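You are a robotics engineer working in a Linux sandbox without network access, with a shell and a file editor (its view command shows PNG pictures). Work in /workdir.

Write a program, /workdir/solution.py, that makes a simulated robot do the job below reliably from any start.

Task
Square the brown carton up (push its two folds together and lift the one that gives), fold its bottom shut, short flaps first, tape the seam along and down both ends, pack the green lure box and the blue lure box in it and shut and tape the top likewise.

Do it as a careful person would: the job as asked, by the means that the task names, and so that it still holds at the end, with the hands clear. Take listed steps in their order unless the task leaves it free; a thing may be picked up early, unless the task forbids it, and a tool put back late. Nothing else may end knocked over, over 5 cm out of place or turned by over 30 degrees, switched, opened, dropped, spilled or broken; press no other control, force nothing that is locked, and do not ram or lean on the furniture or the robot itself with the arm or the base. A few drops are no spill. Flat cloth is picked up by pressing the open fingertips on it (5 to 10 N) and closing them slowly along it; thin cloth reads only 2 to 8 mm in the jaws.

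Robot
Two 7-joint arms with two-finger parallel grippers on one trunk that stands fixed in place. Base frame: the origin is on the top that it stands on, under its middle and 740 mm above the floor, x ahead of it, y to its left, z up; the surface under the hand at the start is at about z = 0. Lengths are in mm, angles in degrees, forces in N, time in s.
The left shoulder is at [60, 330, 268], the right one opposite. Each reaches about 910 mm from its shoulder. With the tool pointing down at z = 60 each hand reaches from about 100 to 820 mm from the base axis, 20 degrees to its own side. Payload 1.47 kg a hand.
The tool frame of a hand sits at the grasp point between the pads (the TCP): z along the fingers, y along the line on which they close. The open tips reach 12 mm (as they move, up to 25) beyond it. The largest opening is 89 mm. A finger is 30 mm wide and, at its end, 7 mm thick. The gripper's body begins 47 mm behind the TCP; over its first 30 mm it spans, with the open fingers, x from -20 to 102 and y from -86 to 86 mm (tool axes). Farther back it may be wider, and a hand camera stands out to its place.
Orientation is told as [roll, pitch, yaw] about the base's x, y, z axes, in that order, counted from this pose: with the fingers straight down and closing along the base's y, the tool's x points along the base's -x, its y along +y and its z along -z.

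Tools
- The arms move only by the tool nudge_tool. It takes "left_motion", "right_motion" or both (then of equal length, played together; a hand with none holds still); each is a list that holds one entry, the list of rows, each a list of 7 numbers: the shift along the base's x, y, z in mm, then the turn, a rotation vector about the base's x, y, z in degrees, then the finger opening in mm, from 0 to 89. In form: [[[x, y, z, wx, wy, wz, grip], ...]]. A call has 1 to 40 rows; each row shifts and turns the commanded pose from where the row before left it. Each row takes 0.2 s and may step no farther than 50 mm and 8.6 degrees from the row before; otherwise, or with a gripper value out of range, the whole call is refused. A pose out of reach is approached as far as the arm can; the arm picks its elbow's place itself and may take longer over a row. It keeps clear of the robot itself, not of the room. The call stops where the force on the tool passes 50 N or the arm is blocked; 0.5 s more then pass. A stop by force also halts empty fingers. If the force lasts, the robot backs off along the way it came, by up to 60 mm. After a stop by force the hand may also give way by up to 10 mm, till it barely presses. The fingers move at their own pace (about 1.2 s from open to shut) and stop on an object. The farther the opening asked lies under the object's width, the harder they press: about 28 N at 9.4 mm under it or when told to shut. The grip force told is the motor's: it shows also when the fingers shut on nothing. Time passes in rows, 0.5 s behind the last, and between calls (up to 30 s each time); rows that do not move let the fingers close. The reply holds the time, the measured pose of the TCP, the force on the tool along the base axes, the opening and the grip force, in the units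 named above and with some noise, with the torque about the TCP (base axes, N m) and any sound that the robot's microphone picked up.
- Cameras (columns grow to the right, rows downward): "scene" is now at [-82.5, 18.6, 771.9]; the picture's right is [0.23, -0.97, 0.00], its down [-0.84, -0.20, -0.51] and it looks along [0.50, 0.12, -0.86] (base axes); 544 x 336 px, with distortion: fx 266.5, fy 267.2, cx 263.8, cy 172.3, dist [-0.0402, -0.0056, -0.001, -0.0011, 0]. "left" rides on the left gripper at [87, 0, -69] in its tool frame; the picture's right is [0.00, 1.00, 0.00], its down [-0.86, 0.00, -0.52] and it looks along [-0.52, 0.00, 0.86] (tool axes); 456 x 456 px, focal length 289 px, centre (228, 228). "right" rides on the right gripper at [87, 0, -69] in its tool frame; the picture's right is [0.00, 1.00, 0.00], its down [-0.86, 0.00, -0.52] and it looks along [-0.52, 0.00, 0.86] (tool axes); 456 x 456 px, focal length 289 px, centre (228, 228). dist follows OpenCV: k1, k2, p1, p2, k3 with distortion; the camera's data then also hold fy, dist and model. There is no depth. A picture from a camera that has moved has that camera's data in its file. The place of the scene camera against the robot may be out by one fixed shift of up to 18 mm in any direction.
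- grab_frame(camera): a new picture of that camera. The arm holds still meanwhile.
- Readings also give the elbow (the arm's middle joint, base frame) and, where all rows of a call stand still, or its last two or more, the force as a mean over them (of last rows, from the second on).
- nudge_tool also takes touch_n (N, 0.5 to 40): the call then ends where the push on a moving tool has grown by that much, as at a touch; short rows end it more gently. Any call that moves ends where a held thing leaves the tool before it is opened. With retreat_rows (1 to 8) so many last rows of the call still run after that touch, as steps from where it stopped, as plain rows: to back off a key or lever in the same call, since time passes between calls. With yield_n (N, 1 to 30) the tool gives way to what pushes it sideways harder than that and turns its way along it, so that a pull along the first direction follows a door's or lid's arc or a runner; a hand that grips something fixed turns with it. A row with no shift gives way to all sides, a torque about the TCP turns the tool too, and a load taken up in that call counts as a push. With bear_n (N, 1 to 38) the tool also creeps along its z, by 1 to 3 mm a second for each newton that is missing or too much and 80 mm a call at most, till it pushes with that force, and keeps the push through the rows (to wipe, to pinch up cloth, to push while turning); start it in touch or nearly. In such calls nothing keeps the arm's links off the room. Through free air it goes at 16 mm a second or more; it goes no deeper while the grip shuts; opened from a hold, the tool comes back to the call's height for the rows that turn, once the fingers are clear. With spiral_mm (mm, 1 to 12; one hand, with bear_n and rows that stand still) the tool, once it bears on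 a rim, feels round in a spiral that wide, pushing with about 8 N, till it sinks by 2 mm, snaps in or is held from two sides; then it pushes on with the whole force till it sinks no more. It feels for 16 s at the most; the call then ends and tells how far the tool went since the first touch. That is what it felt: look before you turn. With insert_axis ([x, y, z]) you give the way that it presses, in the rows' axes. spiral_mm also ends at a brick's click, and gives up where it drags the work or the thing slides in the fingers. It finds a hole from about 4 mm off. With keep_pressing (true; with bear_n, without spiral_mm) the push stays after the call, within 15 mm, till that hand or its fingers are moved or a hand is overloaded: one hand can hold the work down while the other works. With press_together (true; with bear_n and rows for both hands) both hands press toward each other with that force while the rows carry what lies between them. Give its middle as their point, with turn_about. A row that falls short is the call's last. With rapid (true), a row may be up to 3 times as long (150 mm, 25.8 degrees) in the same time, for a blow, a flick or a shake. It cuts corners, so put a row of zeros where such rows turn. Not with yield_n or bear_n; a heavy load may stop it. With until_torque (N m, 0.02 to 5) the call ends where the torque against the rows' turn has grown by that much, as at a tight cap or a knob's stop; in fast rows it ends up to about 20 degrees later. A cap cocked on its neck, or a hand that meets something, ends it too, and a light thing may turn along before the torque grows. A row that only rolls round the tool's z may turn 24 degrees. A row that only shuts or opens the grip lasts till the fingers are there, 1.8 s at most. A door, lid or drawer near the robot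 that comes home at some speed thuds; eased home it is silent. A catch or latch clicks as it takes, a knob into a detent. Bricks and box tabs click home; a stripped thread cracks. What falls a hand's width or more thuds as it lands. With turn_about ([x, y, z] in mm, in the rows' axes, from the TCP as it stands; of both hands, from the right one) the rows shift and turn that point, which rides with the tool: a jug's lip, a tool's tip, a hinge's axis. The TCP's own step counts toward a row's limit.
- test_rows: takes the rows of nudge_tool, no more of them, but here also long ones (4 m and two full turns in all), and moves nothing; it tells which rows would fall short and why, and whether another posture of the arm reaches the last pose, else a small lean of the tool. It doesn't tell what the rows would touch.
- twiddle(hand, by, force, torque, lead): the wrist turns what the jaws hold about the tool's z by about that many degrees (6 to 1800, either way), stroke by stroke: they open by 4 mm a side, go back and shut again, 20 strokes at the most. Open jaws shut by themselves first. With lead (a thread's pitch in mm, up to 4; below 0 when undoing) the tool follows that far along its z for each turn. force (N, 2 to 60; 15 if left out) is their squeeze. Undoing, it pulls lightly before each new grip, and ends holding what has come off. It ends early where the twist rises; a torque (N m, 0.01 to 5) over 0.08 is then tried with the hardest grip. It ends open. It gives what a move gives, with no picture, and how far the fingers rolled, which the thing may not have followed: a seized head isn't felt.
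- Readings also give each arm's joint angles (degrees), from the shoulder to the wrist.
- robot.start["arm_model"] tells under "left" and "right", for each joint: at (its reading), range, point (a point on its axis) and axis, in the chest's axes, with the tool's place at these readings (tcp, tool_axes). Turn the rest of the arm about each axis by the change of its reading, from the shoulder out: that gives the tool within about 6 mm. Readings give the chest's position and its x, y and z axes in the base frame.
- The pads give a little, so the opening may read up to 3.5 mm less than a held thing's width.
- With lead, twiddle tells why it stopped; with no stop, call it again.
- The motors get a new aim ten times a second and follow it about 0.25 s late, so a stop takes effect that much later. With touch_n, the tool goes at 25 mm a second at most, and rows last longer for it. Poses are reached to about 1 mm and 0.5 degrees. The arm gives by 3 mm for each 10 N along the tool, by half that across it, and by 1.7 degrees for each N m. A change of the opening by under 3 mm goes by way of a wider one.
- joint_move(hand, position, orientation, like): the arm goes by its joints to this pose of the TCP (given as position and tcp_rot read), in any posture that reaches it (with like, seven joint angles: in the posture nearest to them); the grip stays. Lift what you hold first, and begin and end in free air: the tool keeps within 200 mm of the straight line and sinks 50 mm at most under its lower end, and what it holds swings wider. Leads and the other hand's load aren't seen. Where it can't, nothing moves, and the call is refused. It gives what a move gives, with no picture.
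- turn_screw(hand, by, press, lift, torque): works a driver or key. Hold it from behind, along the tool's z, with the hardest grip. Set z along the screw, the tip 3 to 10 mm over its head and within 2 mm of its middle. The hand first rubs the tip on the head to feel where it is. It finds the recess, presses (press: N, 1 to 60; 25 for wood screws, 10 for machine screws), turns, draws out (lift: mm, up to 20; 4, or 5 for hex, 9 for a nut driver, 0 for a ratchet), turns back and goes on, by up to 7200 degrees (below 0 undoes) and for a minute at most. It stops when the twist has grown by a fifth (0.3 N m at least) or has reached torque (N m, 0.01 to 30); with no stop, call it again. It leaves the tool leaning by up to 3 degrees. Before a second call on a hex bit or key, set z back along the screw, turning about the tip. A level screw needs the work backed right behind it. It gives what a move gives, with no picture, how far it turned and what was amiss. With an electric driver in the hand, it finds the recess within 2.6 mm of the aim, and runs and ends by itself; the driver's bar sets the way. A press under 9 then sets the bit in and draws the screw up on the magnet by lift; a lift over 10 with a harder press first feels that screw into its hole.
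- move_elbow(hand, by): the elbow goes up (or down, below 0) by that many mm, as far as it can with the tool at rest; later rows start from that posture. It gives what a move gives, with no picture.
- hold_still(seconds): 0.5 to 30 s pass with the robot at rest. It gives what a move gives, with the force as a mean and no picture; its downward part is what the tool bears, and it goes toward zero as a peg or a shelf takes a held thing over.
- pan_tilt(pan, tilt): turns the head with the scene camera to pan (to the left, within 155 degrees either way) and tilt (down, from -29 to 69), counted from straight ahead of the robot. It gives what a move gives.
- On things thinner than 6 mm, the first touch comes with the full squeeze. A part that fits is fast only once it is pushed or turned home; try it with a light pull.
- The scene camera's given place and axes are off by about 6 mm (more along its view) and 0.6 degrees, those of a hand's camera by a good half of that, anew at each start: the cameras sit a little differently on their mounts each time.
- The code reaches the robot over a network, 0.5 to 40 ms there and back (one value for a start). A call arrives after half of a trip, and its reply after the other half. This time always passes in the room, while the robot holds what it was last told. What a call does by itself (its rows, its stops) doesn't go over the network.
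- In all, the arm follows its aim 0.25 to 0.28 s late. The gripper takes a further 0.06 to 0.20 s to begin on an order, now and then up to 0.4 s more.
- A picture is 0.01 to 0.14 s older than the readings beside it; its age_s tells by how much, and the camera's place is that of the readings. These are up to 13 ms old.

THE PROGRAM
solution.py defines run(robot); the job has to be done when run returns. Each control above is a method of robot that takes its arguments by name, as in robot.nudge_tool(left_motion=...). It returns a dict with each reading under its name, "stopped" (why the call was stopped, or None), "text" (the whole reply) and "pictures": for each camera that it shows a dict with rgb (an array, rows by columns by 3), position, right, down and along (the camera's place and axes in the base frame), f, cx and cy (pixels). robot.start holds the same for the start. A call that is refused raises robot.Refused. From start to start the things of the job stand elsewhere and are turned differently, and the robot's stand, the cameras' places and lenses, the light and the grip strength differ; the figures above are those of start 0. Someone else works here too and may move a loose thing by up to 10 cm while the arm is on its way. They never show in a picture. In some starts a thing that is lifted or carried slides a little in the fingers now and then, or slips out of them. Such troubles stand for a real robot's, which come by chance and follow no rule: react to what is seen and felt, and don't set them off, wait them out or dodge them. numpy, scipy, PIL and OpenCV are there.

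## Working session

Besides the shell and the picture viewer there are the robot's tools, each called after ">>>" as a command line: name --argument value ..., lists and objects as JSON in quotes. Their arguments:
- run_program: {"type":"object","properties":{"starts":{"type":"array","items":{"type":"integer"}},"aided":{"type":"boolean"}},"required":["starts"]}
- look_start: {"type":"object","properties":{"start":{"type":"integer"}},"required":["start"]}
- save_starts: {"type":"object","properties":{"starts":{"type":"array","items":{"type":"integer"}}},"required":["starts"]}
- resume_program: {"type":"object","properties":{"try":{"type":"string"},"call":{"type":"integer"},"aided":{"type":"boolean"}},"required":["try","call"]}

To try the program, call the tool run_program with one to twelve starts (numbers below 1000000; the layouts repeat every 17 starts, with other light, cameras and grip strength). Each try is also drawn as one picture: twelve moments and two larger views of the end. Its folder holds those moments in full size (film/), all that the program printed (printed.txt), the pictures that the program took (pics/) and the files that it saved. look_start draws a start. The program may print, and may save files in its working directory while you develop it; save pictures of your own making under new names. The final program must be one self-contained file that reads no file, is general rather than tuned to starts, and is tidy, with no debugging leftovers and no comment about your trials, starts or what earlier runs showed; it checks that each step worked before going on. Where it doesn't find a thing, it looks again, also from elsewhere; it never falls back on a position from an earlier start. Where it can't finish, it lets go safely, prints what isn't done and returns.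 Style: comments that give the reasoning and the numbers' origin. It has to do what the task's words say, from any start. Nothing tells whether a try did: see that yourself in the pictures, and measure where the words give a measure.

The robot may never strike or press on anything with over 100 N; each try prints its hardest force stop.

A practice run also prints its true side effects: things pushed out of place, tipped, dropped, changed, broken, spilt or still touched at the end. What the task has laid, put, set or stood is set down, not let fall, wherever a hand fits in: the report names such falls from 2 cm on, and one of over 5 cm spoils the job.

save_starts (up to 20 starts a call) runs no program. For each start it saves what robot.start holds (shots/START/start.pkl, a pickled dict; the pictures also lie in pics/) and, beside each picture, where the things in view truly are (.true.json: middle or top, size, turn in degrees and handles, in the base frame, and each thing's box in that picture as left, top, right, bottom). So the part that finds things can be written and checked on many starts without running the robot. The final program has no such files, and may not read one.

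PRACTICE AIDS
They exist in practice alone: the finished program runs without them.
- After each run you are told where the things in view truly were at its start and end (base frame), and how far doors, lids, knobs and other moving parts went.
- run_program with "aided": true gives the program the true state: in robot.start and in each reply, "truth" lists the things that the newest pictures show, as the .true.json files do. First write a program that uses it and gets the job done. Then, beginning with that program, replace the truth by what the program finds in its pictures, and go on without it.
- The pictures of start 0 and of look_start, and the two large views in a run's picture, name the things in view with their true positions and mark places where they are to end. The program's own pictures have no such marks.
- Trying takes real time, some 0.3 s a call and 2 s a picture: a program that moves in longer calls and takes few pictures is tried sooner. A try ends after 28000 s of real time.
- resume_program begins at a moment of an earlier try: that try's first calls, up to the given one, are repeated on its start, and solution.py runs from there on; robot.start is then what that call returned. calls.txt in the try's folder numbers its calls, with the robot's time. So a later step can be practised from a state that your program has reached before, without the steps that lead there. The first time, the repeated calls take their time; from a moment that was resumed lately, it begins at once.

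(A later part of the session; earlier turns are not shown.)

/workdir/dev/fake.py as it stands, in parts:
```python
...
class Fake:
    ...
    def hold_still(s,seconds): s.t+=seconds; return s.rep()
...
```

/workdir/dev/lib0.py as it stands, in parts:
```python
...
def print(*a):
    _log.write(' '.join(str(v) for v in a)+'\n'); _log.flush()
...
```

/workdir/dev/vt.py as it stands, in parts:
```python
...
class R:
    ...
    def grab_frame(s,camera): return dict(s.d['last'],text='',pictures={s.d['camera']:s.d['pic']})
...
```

View /workdir/runs/096_start131/film.png

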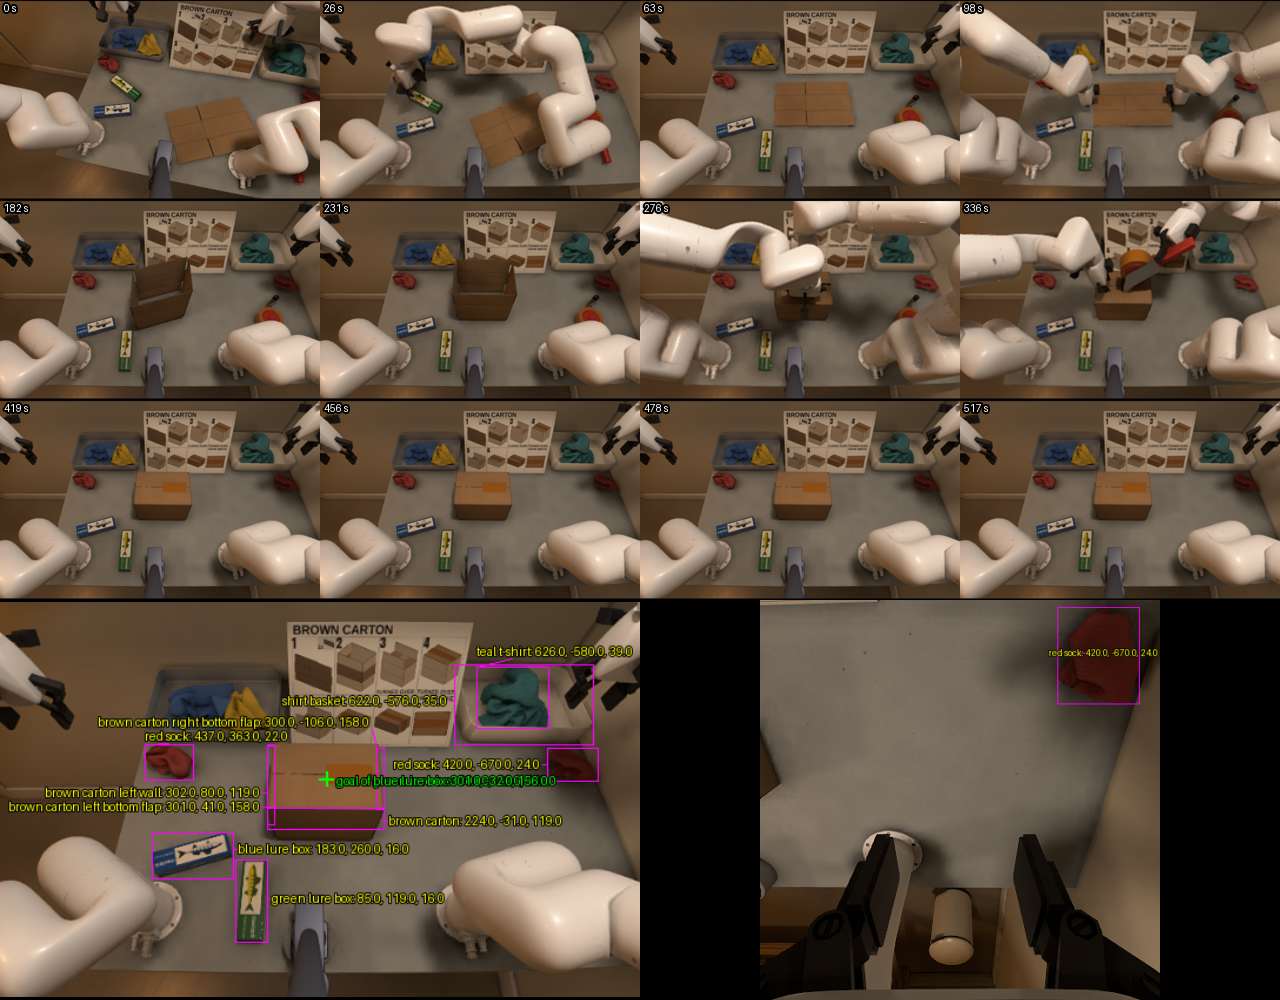

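```bash
cd /workdir; awk '$2>335 && $2<410' runs/096_start131/calls.txt | tr '\n' ';'; cat dev/b; cat dev/h_spy.py; ls dev; sed -n 1,200p src/a_geom.py
```

```text
165 336.1 s nudge_tool;166 338.9 s nudge_tool;167 341.6 s nudge_tool;168 343.5 s nudge_tool;169 344.7 s nudge_tool;170 346.4 s nudge_tool;171 347.9 s nudge_tool;172 353.0 s joint_move;173 354.4 s nudge_tool;174 355.9 s nudge_tool;175 357.4 s nudge_tool;176 358.9 s nudge_tool;177 360.3 s nudge_tool;178 361.4 s nudge_tool;179 361.4 s grab_frame;180 365.8 s nudge_tool;181 367.7 s nudge_tool;182 369.2 s nudge_tool;183 370.8 s nudge_tool;184 372.3 s nudge_tool;185 373.6 s nudge_tool;186 375.0 s nudge_tool;187 376.3 s nudge_tool;188 377.6 s nudge_tool;189 378.9 s nudge_tool;190 380.3 s nudge_tool;191 381.8 s nudge_tool;192 383.3 s nudge_tool;193 384.9 s nudge_tool;194 387.2 s nudge_tool;195 388.7 s nudge_tool;196 390.5 s joint_move;197 393.1 s joint_move;198 395.1 s joint_move;199 397.5 s joint_move;200 399.8 s nudge_tool;201 399.8 s grab_frame;202 399.9 s grab_frame;203 400.6 s grab_frame;204 402.4 s joint_move;205 402.5 s grab_frame;206 404.3 s joint_move;207 407.1 s joint_move;208 407.1 s grab_frame;209 409.9 s joint_move;#!/bin/bash
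# b first last call0 [extra files]: build solution.py (FROM=run for resumes)
cd /workdir; f=$1; l=$2; c=$3; shift 3
( cat src/a_geom.py src/b_arm.py src/c_eyes.py src/d_job.py src/e_run.py dev/harness.py; for x in "$@"; do cat dev/$x; done; echo "FIRST,LAST,CALL0,FROM=$f,$l,$c,'$FROM'" ) > solution.py; python3 -m py_compile solution.py && echo ok

for _n in('slide_gun','flip_gun','tip_gun','lay_gun'): _spy(Job,_n)
import builtins
def print(*a): log('PRINT',*a); builtins.print(*a)
b
c1.py
crop
ds.py
e1.py
e10.py
e11.py
e12.py
e13.py
e14.py
e14b.py
e15.py
e16.py
e17.py
e18.py
e19.py
e2.py
e20.py
e21.py
e22.py
e23.py
e24.py
e25.py
e26.py
e27.py
e28.py
e29.py
e3.py
e30.py
e31.py
e32.py
e33.py
e34.py
e35.py
e36.py
e37.py
e38.py
e39.py
e4.py
e40.py
e5.py
e6.py
e7.py
e8.py
e9.py
ed.py
fake.py
ff
g1.py
g2.py
g3.py
g4.py
g5.py
g6.py
g7.py
g8.py
h_abort.py
h_cycles.py
h_drop.py
h_edge.py
h_film.py
h_flip.py
h_gunfilm.py
h_held.py
h_laid.py
h_noleaf.py
h_once.py
h_push.py
h_spy.py
h_stop.py
h_tails.py
harness.py
held.py
kin.py
last
lg
lib0.py
mk.sh
mont.py
mv.py
off.py
ov.py
plan.py
pr
scan.py
sm
sp.py
starts.py
t.py
t1.py
t10.py
t11.py
t12.py
t13.py
t14.py
t15.py
t16.py
t17.py
t18.py
t19.py
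t2.py
t20.py
t21.py
t22.py
t23.py
t24.py
t25.py
t26.py
t27.py
t28.py
t29.py
t3.py
t30.py
t31.py
t32.py
t33.py
t34.py
t35.py
t36.py
t37.py
t38.py
t39.py
t4.py
t5.py
t6.py
t7.py
t8.py
t9.py
tails.py
truth_eyes.py
vis0.py
vt.py
why.py
x1.py
x2.py
"""Square up a flat carton, tape its bottom, pack two lure boxes and tape its top.

Lengths are in mm, angles in degrees and forces in N, all in the robot's base frame.
A pose is a pair (TCP, matrix whose columns are the tool's axes).
"""
import contextlib
import itertools
import re

import cv2
import numpy as np
from scipy.spatial.transform import Rotation

X, Y, Z = np.eye(3)
LEFT, RIGHT = HANDS = ('left', 'right')
SIDE = {LEFT: 1, RIGHT: -1}
OTHER = {LEFT: RIGHT, RIGHT: LEFT}
TOOL_DOWN = np.diag([-1., 1., -1.])       # the attitude that roll, pitch and yaw count from

# The carton, as measured with the hand cameras.
LONG, SHORT, CARD = 220., 150., 4.        # inside lengths of its walls; thickness of the card
FLAP = 76.                                # from a flap's crease to its edge
LONG_CREASE, SHORT_CREASE = 43.3, 39.3    # the flaps' creases, from the middle of the walls
HALF_OPEN = LONG_CREASE + FLAP            # height of that middle when it stands on open flaps
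HALF_SHUT = LONG_CREASE + CARD / 2        # and when it stands on shut ones
END = LONG / 2 + CARD                     # from the middle to the outside of an end wall
FLAT = LONG + SHORT                       # from fold to fold while it is flat
# How far the upper flaps (the short ones, the far one, the near one) are folded in at each stage.
OPEN, SHORT_IN, AJAR, SHUT = (0, 0, 0), (80, 0, 0), (87, 45, 45), (90, 90, 90)
LURE_BOX = np.array([165., 50., 32.])
LURE_ON_SIDE = LURE_BOX[[0, 2, 1]]
LURES = ('green', 'blue')

# The tape gun lies on its side. Its axes: a from handle to roller, c up, b = c x a; the origin is
# on the bench under the middle of its outline.
ROLL_AT, ROLL_RADIUS, HUB_RADIUS, ROLL_TOP = np.array([37., 10., 0.]), 56., 38., 54.
KNOB_RADIUS = 14.                         # it stands 4 mm proud of the hub, over the centre of mass
ROLLER_AT, ROLLER_RADIUS = np.array([141., -50., 29.]), 12.5
HANDLE_AT, HANDLE_SIZE = np.array([-88., -17., 29.]), np.array([126., 22., 30.])
TAPE_RUN = np.array([[84., 40., 0.], [132., -42., 0.]])       # from the roll to the roller
GUN_PLATE = np.array([[-38., -30., 0.], [-38., 24., 0.], [70., 24., 0.], [150., -42., 0.], [143., -60., 0.]])
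GUN_BALLS = [(141, -50, 29, 28), (100, -30, 29, 35), (34, 10, 29, 62), (-70, -17, 29, 20),
             (-110, -17, 29, 20), (-145, -17, 29, 20)]     # middles and radii that cover it
GUN_GRASP = np.array([-51., -17., 31.5])  # as near to the roll as the fingers fit
# The fingers slant along the handle, so that the wrist is above the gun while taping. At 47 degrees
# the handle's end meets the palm, which keeps the gun's weight from turning it any farther.
GUN_SLANT = 45.5
GUN_END = np.array([-130., -17., 29.])    # pinched here, the handle's end swings past the palm
# How it can come to rest, as (slope, roll): on its plate, upside down, on roll and roller, on roll and
# handle; and roughly so on its back, or leaning on something.
RESTING = [(0, 0), (-4, 180), (48, -90), (-21, -90)]
LEANING = [(0, 90), (35, -45), (35, -135), (15, 0), (15, 180)]

# Places chosen so that both arms reach all that they must with room to spare.
SQUARING_FOLD = np.array([320., 105., 0.])    # the flat carton's left fold
DRAG_AT = 130.                                # from there to the fingers that slide it
WORK_PLACE = np.array([300., -35., 0.])       # the standing carton, its long side along y


class Trouble(Exception):
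    """A step did not do what it should."""


def vec(*values):
    return np.array(values, float)


def unit(v):
    return np.asarray(v, float) / np.linalg.norm(v)


def cos(angle):
    return np.cos(np.radians(angle))


def sin(angle):
    return np.sin(np.radians(angle))


def wrap(angle, period=360):
    return (angle + period / 2) % period - period / 2


def heading(yaw):
    return vec(cos(yaw), sin(yaw), 0)


def yaw_of(v):
    return np.degrees(np.arctan2(v[1], v[0]))


def level(point, z=0.):
    return vec(point[0], point[1], z)


def rot(axis, angle):
    return cv2.Rodrigues(unit(axis) * np.radians(angle))[0]


def turn_between(start, end):
    return Rotation.from_matrix(end @ start.T).as_rotvec(degrees=True)


def attitude(along, camera):
    """Tool axes with the fingers along one direction and the camera toward another."""
    z = unit(along)
    x = unit(camera - z * (camera @ z))
    return np.column_stack([x, np.cross(z, x), z])


def upright(camera, lean=0.):
    """Fingers down; the wrist leans toward the camera's side, or away from it when below 0."""
    return attitude(-Z * cos(lean) - camera * sin(lean), camera)


def looking_down(place, side):
    """The pose that puts the hand's camera at a place, looking straight down, on that side of the fingers."""
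    axes = upright(side, -31.2)
    return place - axes @ vec(87, 0, -69), axes


def gun_axes(forward):
    return np.column_stack([forward, np.cross(Z, forward), Z])


def gun_attitude(yaw, slope, roll):
    """The gun's axes with its nose sloping down, rolled about its handle."""
    return rot(Z, yaw) @ rot(Y, slope) @ rot(X, roll)


def gun_in_hand(slant, grasp):
    """The gun's origin and axes in the frame of the tool that holds it so."""
    axes = upright(X, -slant).T
    return -axes @ grasp, axes


def tip_length(opening):
    """How far the tips reach beyond the TCP: 12.2 when open, and they swing on 55 mm links."""
    return 12.2 + np.sqrt(55 ** 2 - (35.5 - (89 - opening) / 2) ** 2) - 42.


def on_tips(point, axes, opening=0.):
    """The pose that puts the fingertips' leading edge at a point below them. Tips are 30 wide."""
    edge = -15 * np.clip(axes[2, 0] / sin(3), -1, 1)
    return point - axes @ vec(edge, 0, tip_length(opening)), axes


def shifted(pose, by):
    return pose[0] + by, pose[1]


def backed_off(pose, distance):
    return shifted(pose, -pose[1][:, 2] * distance)


def swung(pose, pivot, turn):
    return pivot + turn @ (pose[0] - pivot), turn @ pose[1]


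def steps_between(start, end, step, turn):
    shift, angle = np.linalg.norm(end[0] - start[0]), np.linalg.norm(turn_between(start[1], end[1]))
    return max(1, int(np.ceil(max(shift / step, angle / turn) - 1e-6)))


def blend(start, end, count):
    """So many evenly spaced poses, the last of which is the end."""
    turn = np.radians(turn_between(start[1], end[1]))
    return [(start[0] + (end[0] - start[0]) * t, cv2.Rodrigues(turn * t)[0] @ start[1])
            for t in np.arange(1, count + 1) / count]


def block_distance(points, block):
    """Distance of points from a block (middle, axes, half sizes); below 0 inside it."""
    middle, axes, half = block
    beyond = np.abs((points - middle) @ axes) - half
    return np.linalg.norm(np.maximum(beyond, 0), axis=-1) + np.minimum(beyond.max(axis=-1), 0)


def block_corners(block):
    middle, axes, half = block
    return middle + (np.array(list(itertools.product((-1, 1), repeat=3))) * half) @ axes.T


def block_between(low, high):
    return (vec(*low) + high) / 2, np.eye(3), (vec(*high) - low) / 2


class Carton:
    """The standing carton: its middle on the bench, its long direction (to the left), its waist's height."""

    def __init__(self, middle, along, waist, skew=0., flaps=OPEN):
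        self.middle, self.along, self.waist, self.skew, self.flaps = level(middle), unit(level(along)), waist, skew, flaps
        self.ahead = np.cross(self.along, Z)
        self.across = rot(Z, -skew) @ self.ahead       # the way its end walls run
        self.top = waist + HALF_SHUT

    def in_place(self):
        return np.linalg.norm(self.middle - WORK_PLACE) < 25 and self.along @ Y > cos(8)

    def at(self, ahead, along, height):
```

```bash
cd /workdir; cat > solution.py <<'E'
def run(robot):
    print(robot.start['text'])
    for i in range(8):
        robot.grab_frame(camera='scene')
        if i<2: robot.grab_frame(camera='right')
        robot.hold_still(seconds=.5)
E
cat dev/harness.py
```

```text
_log=open('log.txt','w')
np.set_printoptions(precision=1,suppress=True,linewidth=220)
def log(*a):
    _log.write(' '.join(f'{v:.1f}' if isinstance(v,float) else str(v) for v in a)+'\n'); _log.flush()
_N=[0];_STEP=[0];_T={}
_call=Rig.call
def _brief():
    out=[]
    for n,t in _T.items():
        if 'brown carton ' in n and 'now' in t:
            if 'left wall' in n or 'right wall' in n or (abs(t['now'])<4 and 'flap' in n): continue
            out.append(''.join(w[0] for w in n.replace('brown carton ','').split())+f":{t['now']}")
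        elif n=='brown carton' or 'lure' in n or 'gun' in n: out.append(f"{n[:5]}@{[int(v) for v in t['centre']]}y{t['yaw']:.0f}t{t.get('tilt',0):.0f}".replace(' ',''))
    return ' '.join(sorted(out))
def _logged(self,control,**k):
    n=len(self.sounds); r=_call(self,control,**k); _N[0]+=1
    if control=='grab_frame':
        import pickle
        _T.clear(); _T.update({t['name']:t for t in r.get('truth',[])})
        pickle.dump(dict(camera=k['camera'],pic=r['pictures'][k['camera']],last={a:b for a,b in self.last.items() if a not in('pictures','text')},step=_STEP[0],things=dict(self.things),load=dict(self.load),cal=(_JOB[0].eyes.correction,_JOB[0].eyes.bench)),open(f'frame_{_N[0]:03d}.pkl','wb'))
        log(f"#{_N[0]} {self.last['time_s']:.0f}s pic",k['camera'],_brief())
    else:
        hs=[h for h in HANDS if h+'_motion' in k or k.get('hand')==h]
        log(f"#{_N[0]} {r['time_s']:.0f}s",control[:5],*[f"{h[0].upper()} {np.round(self.measured(h)[0]).astype(int)} F{self.force(h)} w{self.width(h)}"+(f" g{self.last[h+'_grip_force']:.0f}" if self.opening[h]==0 else '')+(f" q{self.posture(h).astype(int)}" if control=='joint_move' else '') for h in hs],
            {a:b for a,b in k.items() if a in('touch_n','bear_n')} or '',*self.sounds[n:],'' if not r['stopped'] else 'STOP '+r['stopped'][11:75], '')
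        if 'out of reach' in r['text']: log('   !!',[l for l in r['text'].split('\n') if 'out of reach' in l],self.posture(LEFT),self.posture(RIGHT))
    return r
Rig.call=_logged
def _f(v):
    if isinstance(v,Carton): return f'{v.middle[:2]} y{yaw_of(v.along):.1f} skew{v.skew:.1f} {v.flaps}'
    if isinstance(v,(tuple,list)): return '('+' '.join(_f(x) for x in v)+')'
    if isinstance(v,np.ndarray): return f'y{yaw_of(v):.1f}' if v.shape==(3,) and abs(np.linalg.norm(v)-1)<1e-6 else ''.join(str(int(x)) for x in v) if v.dtype==bool else str(v) if v.ndim==1 else '..'
    return f'{v:.2f}' if isinstance(v,(float,np.floating)) else str(v)
def _spy(cls,name):
    f=getattr(cls,name)
    def g(*a,**k):
        r=f(*a,**k); log('   >',name,*[x for x in a[1:2] if isinstance(x,str)],_f(r)); return r
    setattr(cls,name,g)
for _n in('find_lying','find_standing','find_lure','find_gun'): _spy(View,_n)
for _n in('fallen_gun','wall_up','taped','lure_below','lure_centred','holds_lure','held_gun'): _spy(Eyes,_n)
for _n in('plan_lure','parking_place','drag'): _spy(Job,_n)
_JOB=[None]; _init=Job.__init__; _steps=Job.steps
def _i(self,robot): _init(self,robot); _JOB[0]=self
Job.__init__=_i
def _wrap(i,name,f):
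    def g():
        import traceback
        log('=====',i,name,'call',_N[0]); _STEP[0]=i
        try: f(); after(_JOB[0],i)
        except Trouble as t:
            log('TROUBLE',t,[f.line[:60] for f in traceback.extract_tb(t.__traceback__)[1:3]]); _JOB[0].rig.call('grab_frame',camera='scene'); raise
    return name,g
def _s(self):
    if FIRST: prepare(self)
    return [_wrap(i,*s) for i,s in enumerate(_steps(self)) if FIRST<=i<=LAST]
Job.steps=_s
def after(job,i): pass
_run=run
def run(robot):
    import pickle,traceback
    if 'arm_model' not in robot.start or 'chest position' not in robot.start:
        d=pickle.load(open('/workdir/shots/7/start.pkl','rb'))
        for k in('arm_model','chest position'): robot.start.setdefault(k,d[k])
    _N[0]=CALL0
    try: _run(robot); log('===== end call',_N[0])
    except Exception:
        log(*[l for l in traceback.format_exc().split('\n') if '~~' not in l and '^^' not in l and 'File' not in l][-7:]); log('Traceback')
def prepare(job):
    import pickle,glob
    d=pickle.load(open([f for f in sorted(glob.glob(f'/workdir/runs/{FROM}/frame_*.pkl')) if int(f[-7:-4])<=CALL0][-1],'rb'))
    job.eyes.correction,job.eyes.bench=d['cal']; job.rig.things=d['things']; job.gun_home=GUN_STATION
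    job.loose=list(LURES)[max(0,min(2,FIRST-8)):]
    for h in HANDS:
        if job.rig.last[h+'_grip_force']>10: job.rig.opening[h]=0
```

>>> resume_program --try "096_start131" --call 194

```text
start 131: the program ran to its end; ended at 395 s after 18 calls; force stops 0; side effects: tape gun on the floor; order carton front bottom is still touched; picture: runs/099_start131/film.png
truly, at the start (base frame, mm): green lure box middle [311.0, 236.0, 16.0], turned -118.0 degrees; brown carton inside top [129.0, -136.0, 79.0], turned -67.0 degrees; blue lure box middle [183.0, 260.0, 16.0], turned 107.0 degrees; carton leaflet middle [584.0, -159.0, 133.0], turned -89.0 degrees; teal t-shirt middle [626.0, -580.0, 39.0]; shirt basket middle [622.0, -576.0, 35.0], turned -90.0 degrees; brown carton back top flap middle [297.0, -226.0, 11.0], turned to 0.0 degrees (shut 90.0, open 0.0); red sock middle [437.0, 363.0, 22.0]; yellow wiping cloth middle [581.0, 176.0, 22.0]; brown carton back wall middle [222.0, -259.0, 11.0], turned to 178.0 degrees (shut 90.0, open 0.0); blue wiping cloth middle [624.0, 318.0, 21.0]; washing basket middle [622.0, 264.0, 25.0], turned -90.0 degrees; red sock middle [420.0, -670.0, 24.0]; red tape gun middle [177.0, -525.0, 29.0], turned 1.0 degrees; brown carton front top flap middle [237.0, -89.0, 2.0], turned to 0.0 degrees (shut 90.0, open 0.0)
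truly, at the end (base frame, mm): brown carton middle [224.0, -31.0, 119.0], turned -91.0 degrees; green lure box middle [85.0, 119.0, 16.0], turned 180.0 degrees; blue lure box middle [183.0, 260.0, 16.0], turned 107.0 degrees; brown carton front bottom flap middle [262.0, -32.0, 162.0], turned to 90.2 degrees (shut 90.0, open 0.0); brown carton left bottom flap middle [302.0, 41.0, 158.0], turned to 89.9 degrees (shut 90.0, open 0.0); brown carton back bottom flap middle [340.0, -33.0, 162.0], turned to 90.0 degrees (shut 90.0, open 0.0); brown carton right bottom flap middle [300.0, -106.0, 158.0], turned to 89.9 degrees (shut 90.0, open 0.0); brown carton left wall middle [302.0, 80.0, 119.0], turned to 89.8 degrees (shut 90.0, open 0.0); brown carton front top flap middle [225.0, -31.0, 38.0], turned to 1.1 degrees (shut 90.0, open 0.0); brown carton right wall middle [300.0, -144.0, 119.0], turned to 89.8 degrees (shut 90.0, open 0.0); carton leaflet middle [584.0, -159.0, 133.0], turned -89.0 degrees; yellow wiping cloth middle [581.0, 176.0, 22.0]
truly, parts that move: brown carton back top flap turns from 90 (shut) to 0 (open) degrees: 0 at the start, 0 to 3.9 on the way, 0.8 at the end; brown carton back wall turns from 90 (shut) to 0 (open) degrees: 178 at the start, 48.6 to 178 on the way, 90.2 at the end; brown carton front top flap turns from 90 (shut) to 0 (open) degrees: 0 at the start, -2 to 1.4 on the way, 1.1 at the end; brown carton left top flap turns from 90 (shut) to 0 (open) degrees: 0 at the start, 0 to 1.2 on the way, 1.2 at the end; brown carton left wall turns from 90 (shut) to 0 (open) degrees: 2 at the start, 2 to 131.4 on the way, 89.8 at the end; brown carton back bottom flap turns from 90 (shut) to 0 (open) degrees: 0 at the start, -1.3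 to 90.3 on the way, 90 at the end; brown carton front bottom flap turns from 90 (shut) to 0 (open) degrees: 0 at the start, 0 to 90.3 on the way, 90.2 at the end; brown carton left bottom flap turns from 90 (shut) to 0 (open) degrees: 0 at the start, -6 to 146 on the way, 89.9 at the end
time_s: 387.2
left_position: [243.3, -14.0, 181.5]
left_tcp_rot: [-0.1, -28.1, -0.3]
left_wrist_force: [-1.2, 1.3, 3.1]
left_moment: [0.05, 0.02, -0.03]
left_width: 88.7
left_grip_force: 1.4
left_joint angles: [37.0, -21.2, 35.6, 147.9, -21.6, 42.2, -93.4]
left_elbow: [-10.3, 345.1, 556.7]
right_position: [305.8, 90.8, 380.7]
right_tcp_rot: [-15.4, -41.7, -170.1]
right_wrist_force: [0.6, -0.9, 0.1]
right_moment: [0.09, -0.03, -0.06]
right_width: 0.1
right_grip_force: 20.0
right_joint angles: [70.4, 24.3, -41.7, 71.9, 49.4, 119.6, 36.2]
right_elbow: [146.8, -191.1, 518.8]
right joints allow a turn about the tool's z of: [140.0, -210.0]
chest position: [-0.1, -0.1, 268.0]
chest axes: [[1.0, -0.0001, 0.0], [0.0001, 1.0, 0.0001], [0.0, -0.0001, 1.0]]
head pan, tilt: [0.0, 62.1]
heard: snap, thud
stopped in row 9 (right hand): the held thing left the tool; the commanded pose is now the measured one
```

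```bash
cd /workdir/dev; ./b 0 0 0 h_spy.py
```

```text
ok
```

>>> run_program --starts '[137,4,122,120]' --aided true

```text
start 137: the program ran to its end; ended at 23 s after 13 calls; force stops 0; side effects: none; picture: runs/100_start137/film.png
truly, at the start (base frame, mm): green lure box middle [79.0, 181.0, 16.0], turned 120.0 degrees; brown carton inside top [190.0, -74.0, 79.0], turned -63.0 degrees; blue lure box middle [270.0, 210.0, 16.0], turned -160.0 degrees; carton leaflet middle [570.0, -135.0, 133.0], turned -88.0 degrees; teal t-shirt middle [626.0, -580.0, 39.0]; red sock middle [437.0, 363.0, 22.0]; shirt basket middle [622.0, -576.0, 35.0], turned -90.0 degrees; yellow wiping cloth middle [581.0, 176.0, 22.0]; blue wiping cloth middle [624.0, 318.0, 21.0]; brown carton back top flap middle [364.0, -153.0, 11.0], turned to 0.0 degrees (shut 90.0, open 0.0); washing basket middle [622.0, 264.0, 25.0], turned -90.0 degrees; brown carton left top flap middle [276.0, 10.0, 8.0], turned to 0.0 degrees (shut 90.0, open 0.0); brown carton back wall middle [292.0, -190.0, 11.0], turned to 178.0 degrees (shut 90.0, open 0.0)
truly, at the end (base frame, mm): green lure box middle [79.0, 181.0, 16.0], turned 120.0 degrees; brown carton inside top [190.0, -74.0, 79.0], turned -63.0 degrees; blue lure box middle [270.0, 210.0, 16.0], turned -160.0 degrees; red tape gun middle [214.0, -524.0, 29.0], turned 13.0 degrees; red sock middle [437.0, 363.0, 22.0]; red sock middle [420.0, -670.0, 24.0]; brown carton right bottom flap middle [239.0, -257.0, 4.0], turned to -0.0 degrees (shut 90.0, open 0.0); brown carton right wall middle [308.0, -221.0, 4.0], turned to 2.0 degrees (shut 90.0, open 0.0); teal t-shirt middle [626.0, -580.0, 39.0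]; brown carton back bottom flap middle [220.0, -227.0, 11.0], turned to 0.0 degrees (shut 90.0, open 0.0); shirt basket middle [622.0, -576.0, 35.0], turned -90.0 degrees; brown carton back wall middle [292.0, -190.0, 11.0], turned to 178.0 degrees (shut 90.0, open 0.0); brown carton right top flap middle [377.0, -186.0, 4.0], turned to -0.0 degrees (shut 90.0, open 0.0)
truly, parts that move: brown carton back top flap turns from 90 (shut) to 0 (open) degrees: 0 at the start, 0 to 0 on the way, 0 at the end; brown carton left top flap turns from 90 (shut) to 0 (open) degrees: 0 at the start, 0 to 0 on the way, 0 at the end; brown carton back wall turns from 90 (shut) to 0 (open) degrees: 178 at the start, 178 to 178 on the way, 178 at the end; brown carton back bottom flap turns from 90 (shut) to 0 (open) degrees: 0 at the start, 0 to 0 on the way, 0 at the end; brown carton front top flap turns from 90 (shut) to 0 (open) degrees: 0 at the start, 0 to 0 on the way, 0 at the end; brown carton front bottom flap turns from 90 (shut) to 0 (open) degrees: 0 at the start, 0 to 0 on the way, 0 at the end; brown carton left wall turns from 90 (shut) to 0 (open) degrees: 2 at the start, 2 to 2 on the way, 2 at the end; brown carton left bottom flap turns from 90 (shut) to 0 (open) degrees: 0 at the start, 0 to 0 on the way, 0 at the end
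The carton is packed and taped.

start 4: the program ran to its end; ended at 16 s after 11 calls; force stops 0; side effects: none; picture: runs/100_start4/film.png
truly, at the start (base frame, mm): green lure box middle [215.0, 125.0, 16.0], turned -12.0 degrees; brown carton inside top [177.0, -76.0, 79.0], turned -80.0 degrees; blue lure box middle [106.0, 224.0, 16.0], turned 7.0 degrees; blue wiping cloth middle [623.0, 319.0, 21.0]; washing basket middle [622.0, 264.0, 25.0], turned -90.0 degrees; yellow wiping cloth middle [581.0, 176.0, 22.0]; red sock middle [437.0, 363.0, 22.0]; carton leaflet middle [551.0, -158.0, 133.0], turned -83.0 degrees; brown carton left top flap middle [284.0, -22.0, 8.0], turned to 0.0 degrees (shut 90.0, open 0.0); brown carton front top flap middle [294.0, -56.0, 2.0], turned to 0.0 degrees (shut 90.0, open 0.0); brown carton back top flap middle [319.0, -203.0, 11.0], turned to 0.0 degrees (shut 90.0, open 0.0); brown carton left wall middle [208.0, -35.0, 8.0], turned to 2.0 degrees (shut 90.0, open 0.0); brown carton back wall middle [239.0, -217.0, 11.0], turned to 178.0 degrees (shut 90.0, open 0.0); brown carton left bottom flap middle [131.0, -48.0, 8.0], turned to 0.0 degrees (shut 90.0, open 0.0); brown carton front bottom flap middle [133.0, -83.0, 2.0], turned to 0.0 degrees (shut 90.0, open 0.0); brown carton back bottom flap middle [159.0, -231.0, 11.0], turned to 0.0 degrees (shut 90.0, open 0.0)
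truly, at the end (base frame, mm): green lure box middle [215.0, 125.0, 16.0], turned -12.0 degrees; brown carton inside top [177.0, -76.0, 79.0], turned -80.0 degrees; blue lure box middle [106.0, 224.0, 16.0], turned 7.0 degrees; red tape gun middle [222.0, -504.0, 29.0], turned 16.0 degrees; red sock middle [437.0, 363.0, 22.0]; red sock middle [421.0, -670.0, 24.0]; brown carton right top flap middle [321.0, -239.0, 4.0], turned to -0.0 degrees (shut 90.0, open 0.0); brown carton right wall middle [245.0, -252.0, 4.0], turned to 2.0 degrees (shut 90.0, open 0.0); teal t-shirt middle [626.0, -579.0, 39.0]; brown carton back top flap middle [319.0, -203.0, 11.0], turned to 0.0 degrees (shut 90.0, open 0.0); brown carton back wall middle [239.0, -217.0, 11.0], turned to 178.0 degrees (shut 90.0, open 0.0); brown carton right bottom flap middle [169.0, -265.0, 4.0], turned to -0.0 degrees (shut 90.0, open 0.0); shirt basket middle [622.0, -576.0, 35.0], turned -90.0 degrees
truly, parts that move: brown carton left top flap turns from 90 (shut) to 0 (open) degrees: 0 at the start, 0 to 0 on the way, 0 at the end; brown carton front top flap turns from 90 (shut) to 0 (open) degrees: 0 at the start, 0 to 0 on the way, 0 at the end; brown carton back top flap turns from 90 (shut) to 0 (open) degrees: 0 at the start, 0 to 0 on the way, 0 at the end; brown carton left wall turns from 90 (shut) to 0 (open) degrees: 2 at the start, 2 to 2 on the way, 2 at the end; brown carton back wall turns from 90 (shut) to 0 (open) degrees: 178 at the start, 178 to 178 on the way, 178 at the end; brown carton left bottom flap turns from 90 (shut) to 0 (open) degrees: 0 at the start, 0 to 0 on the way, 0 at the end; brown carton front bottom flap turns from 90 (shut) to 0 (open) degrees: 0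 at the start, 0 to 0 on the way, 0 at the end; brown carton back bottom flap turns from 90 (shut) to 0 (open) degrees: 0 at the start, 0 to 0 on the way, 0 at the end
The carton is packed and taped.

start 122: the program ran to its end; ended at 18 s after 12 calls; force stops 0; side effects: none; picture: runs/100_start122/film.png
truly, at the start (base frame, mm): green lure box middle [201.0, 44.0, 16.0], turned -157.0 degrees; brown carton inside top [87.0, -141.0, 79.0], turned -102.0 degrees; blue lure box middle [188.0, 212.0, 16.0], turned 109.0 degrees; carton leaflet middle [549.0, -221.0, 133.0], turned -93.0 degrees; brown carton back top flap middle [171.0, -312.0, 11.0], turned to 0.0 degrees (shut 90.0, open 0.0); red tape gun middle [239.0, -555.0, 29.0], turned 17.0 degrees; yellow wiping cloth middle [581.0, 126.0, 22.0]; brown carton front top flap middle [202.0, -165.0, 2.0], turned to 0.0 degrees (shut 90.0, open 0.0); brown carton left top flap middle [206.0, -130.0, 8.0], turned to 0.0 degrees (shut 90.0, open 0.0); brown carton back wall middle [92.0, -295.0, 11.0], turned to 178.0 degrees (shut 90.0, open 0.0); washing basket middle [622.0, 214.0, 25.0], turned -90.0 degrees; teal t-shirt middle [626.0, -630.0, 39.0]; red sock middle [437.0, 313.0, 22.0]; shirt basket middle [622.0, -626.0, 35.0], turned -90.0 degrees; blue wiping cloth middle [624.0, 268.0, 21.0]; brown carton left wall middle [130.0, -114.0, 8.0], turned to 2.0 degrees (shut 90.0, open 0.0)
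truly, at the end (base frame, mm): green lure box middle [201.0, 44.0, 16.0], turned -157.0 degrees; brown carton inside top [87.0, -141.0, 79.0], turned -102.0 degrees; blue lure box middle [188.0, 212.0, 16.0], turned 109.0 degrees; red tape gun middle [239.0, -555.0, 29.0], turned 17.0 degrees; red sock middle [437.0, 313.0, 22.0]; red sock middle [420.0, -720.0, 24.0]; brown carton back top flap middle [171.0, -312.0, 11.0], turned to 0.0 degrees (shut 90.0, open 0.0); carton leaflet middle [549.0, -221.0, 133.0], turned -93.0 degrees; teal t-shirt middle [626.0, -630.0, 39.0]
truly, parts that move: brown carton back top flap turns from 90 (shut) to 0 (open) degrees: 0 at the start, 0 to 0 on the way, 0 at the end; brown carton front top flap turns from 90 (shut) to 0 (open) degrees: 0 at the start, 0 to 0 on the way, 0 at the end; brown carton left top flap turns from 90 (shut) to 0 (open) degrees: 0 at the start, 0 to 0 on the way, 0 at the end; brown carton back wall turns from 90 (shut) to 0 (open) degrees: 178 at the start, 178 to 178 on the way, 178 at the end; brown carton left wall turns from 90 (shut) to 0 (open) degrees: 2 at the start, 2 to 2 on the way, 2 at the end; brown carton left bottom flap turns from 90 (shut) to 0 (open) degrees: 0 at the start, 0 to 0 on the way, 0 at the end
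The carton is packed and taped.

start 120: the program ran to its end; ended at 22 s after 14 calls; force stops 0; side effects: none; picture: runs/100_start120/film.png
truly, at the start (base frame, mm): green lure box middle [79.0, 181.0, 16.0], turned 120.0 degrees; brown carton inside top [190.0, -74.0, 79.0], turned -63.0 degrees; blue lure box middle [270.0, 210.0, 16.0], turned -160.0 degrees; carton leaflet middle [569.0, -143.0, 133.0], turned -90.0 degrees; brown carton right top flap middle [377.0, -186.0, 4.0], turned to -0.0 degrees (shut 90.0, open 0.0); teal t-shirt middle [626.0, -580.0, 39.0]; shirt basket middle [622.0, -576.0, 35.0], turned -90.0 degrees; red sock middle [437.0, 363.0, 22.0]; brown carton back top flap middle [364.0, -153.0, 11.0], turned to 0.0 degrees (shut 90.0, open 0.0); yellow wiping cloth middle [581.0, 176.0, 22.0]; brown carton back wall middle [292.0, -190.0, 11.0], turned to 178.0 degrees (shut 90.0, open 0.0); blue wiping cloth middle [624.0, 318.0, 21.0]; washing basket middle [622.0, 264.0, 25.0], turned -90.0 degrees; brown carton back bottom flap middle [220.0, -227.0, 11.0], turned to 0.0 degrees (shut 90.0, open 0.0); red tape gun middle [214.0, -524.0, 29.0], turned 13.0 degrees; red sock middle [420.0, -670.0, 24.0]
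truly, at the end (base frame, mm): green lure box middle [79.0, 181.0, 16.0], turned 120.0 degrees; brown carton inside top [190.0, -74.0, 79.0], turned -63.0 degrees; blue lure box middle [270.0, 210.0, 16.0], turned -160.0 degrees; red tape gun middle [214.0, -524.0, 29.0], turned 13.0 degrees; red sock middle [437.0, 363.0, 22.0]; red sock middle [420.0, -670.0, 24.0]; brown carton right bottom flap middle [239.0, -257.0, 4.0], turned to -0.0 degrees (shut 90.0, open 0.0); brown carton right wall middle [308.0, -221.0, 4.0], turned to 2.0 degrees (shut 90.0, open 0.0); teal t-shirt middle [626.0, -580.0, 39.0]; brown carton back bottom flap middle [220.0, -227.0, 11.0], turned to 0.0 degrees (shut 90.0, open 0.0); shirt basket middle [622.0, -576.0, 35.0], turned -90.0 degrees; brown carton back wall middle [292.0, -190.0, 11.0], turned to 178.0 degrees (shut 90.0, open 0.0); brown carton right top flap middle [377.0, -186.0, 4.0], turned to -0.0 degrees (shut 90.0, open 0.0)
truly, parts that move: brown carton right top flap turns from 90 (shut) to 0 (open) degrees: -0 at the start, -0 to -0 on the way, -0 at the end; brown carton back top flap turns from 90 (shut) to 0 (open) degrees: 0 at the start, 0 to 0 on the way, 0 at the end; brown carton back wall turns from 90 (shut) to 0 (open) degrees: 178 at the start, 178 to 178 on the way, 178 at the end; brown carton back bottom flap turns from 90 (shut) to 0 (open) degrees: 0 at the start, 0 to 0 on the way, 0 at the end; brown carton left top flap turns from 90 (shut) to 0 (open) degrees: 0 at the start, 0 to 0 on the way, 0 at the end; brown carton front top flap turns from 90 (shut) to 0 (open) degrees: 0 at the start, 0 to 0 on the way, 0 at the end; brown carton front bottom flap turns from 90 (shut) to 0 (open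) degrees: 0 at the start, 0 to 0 on the way, 0 at the end; brown carton left wall turns from 90 (shut) to 0 (open) degrees: 2 at the start, 2 to 2 on the way, 2 at the end
The carton is packed and taped.
```

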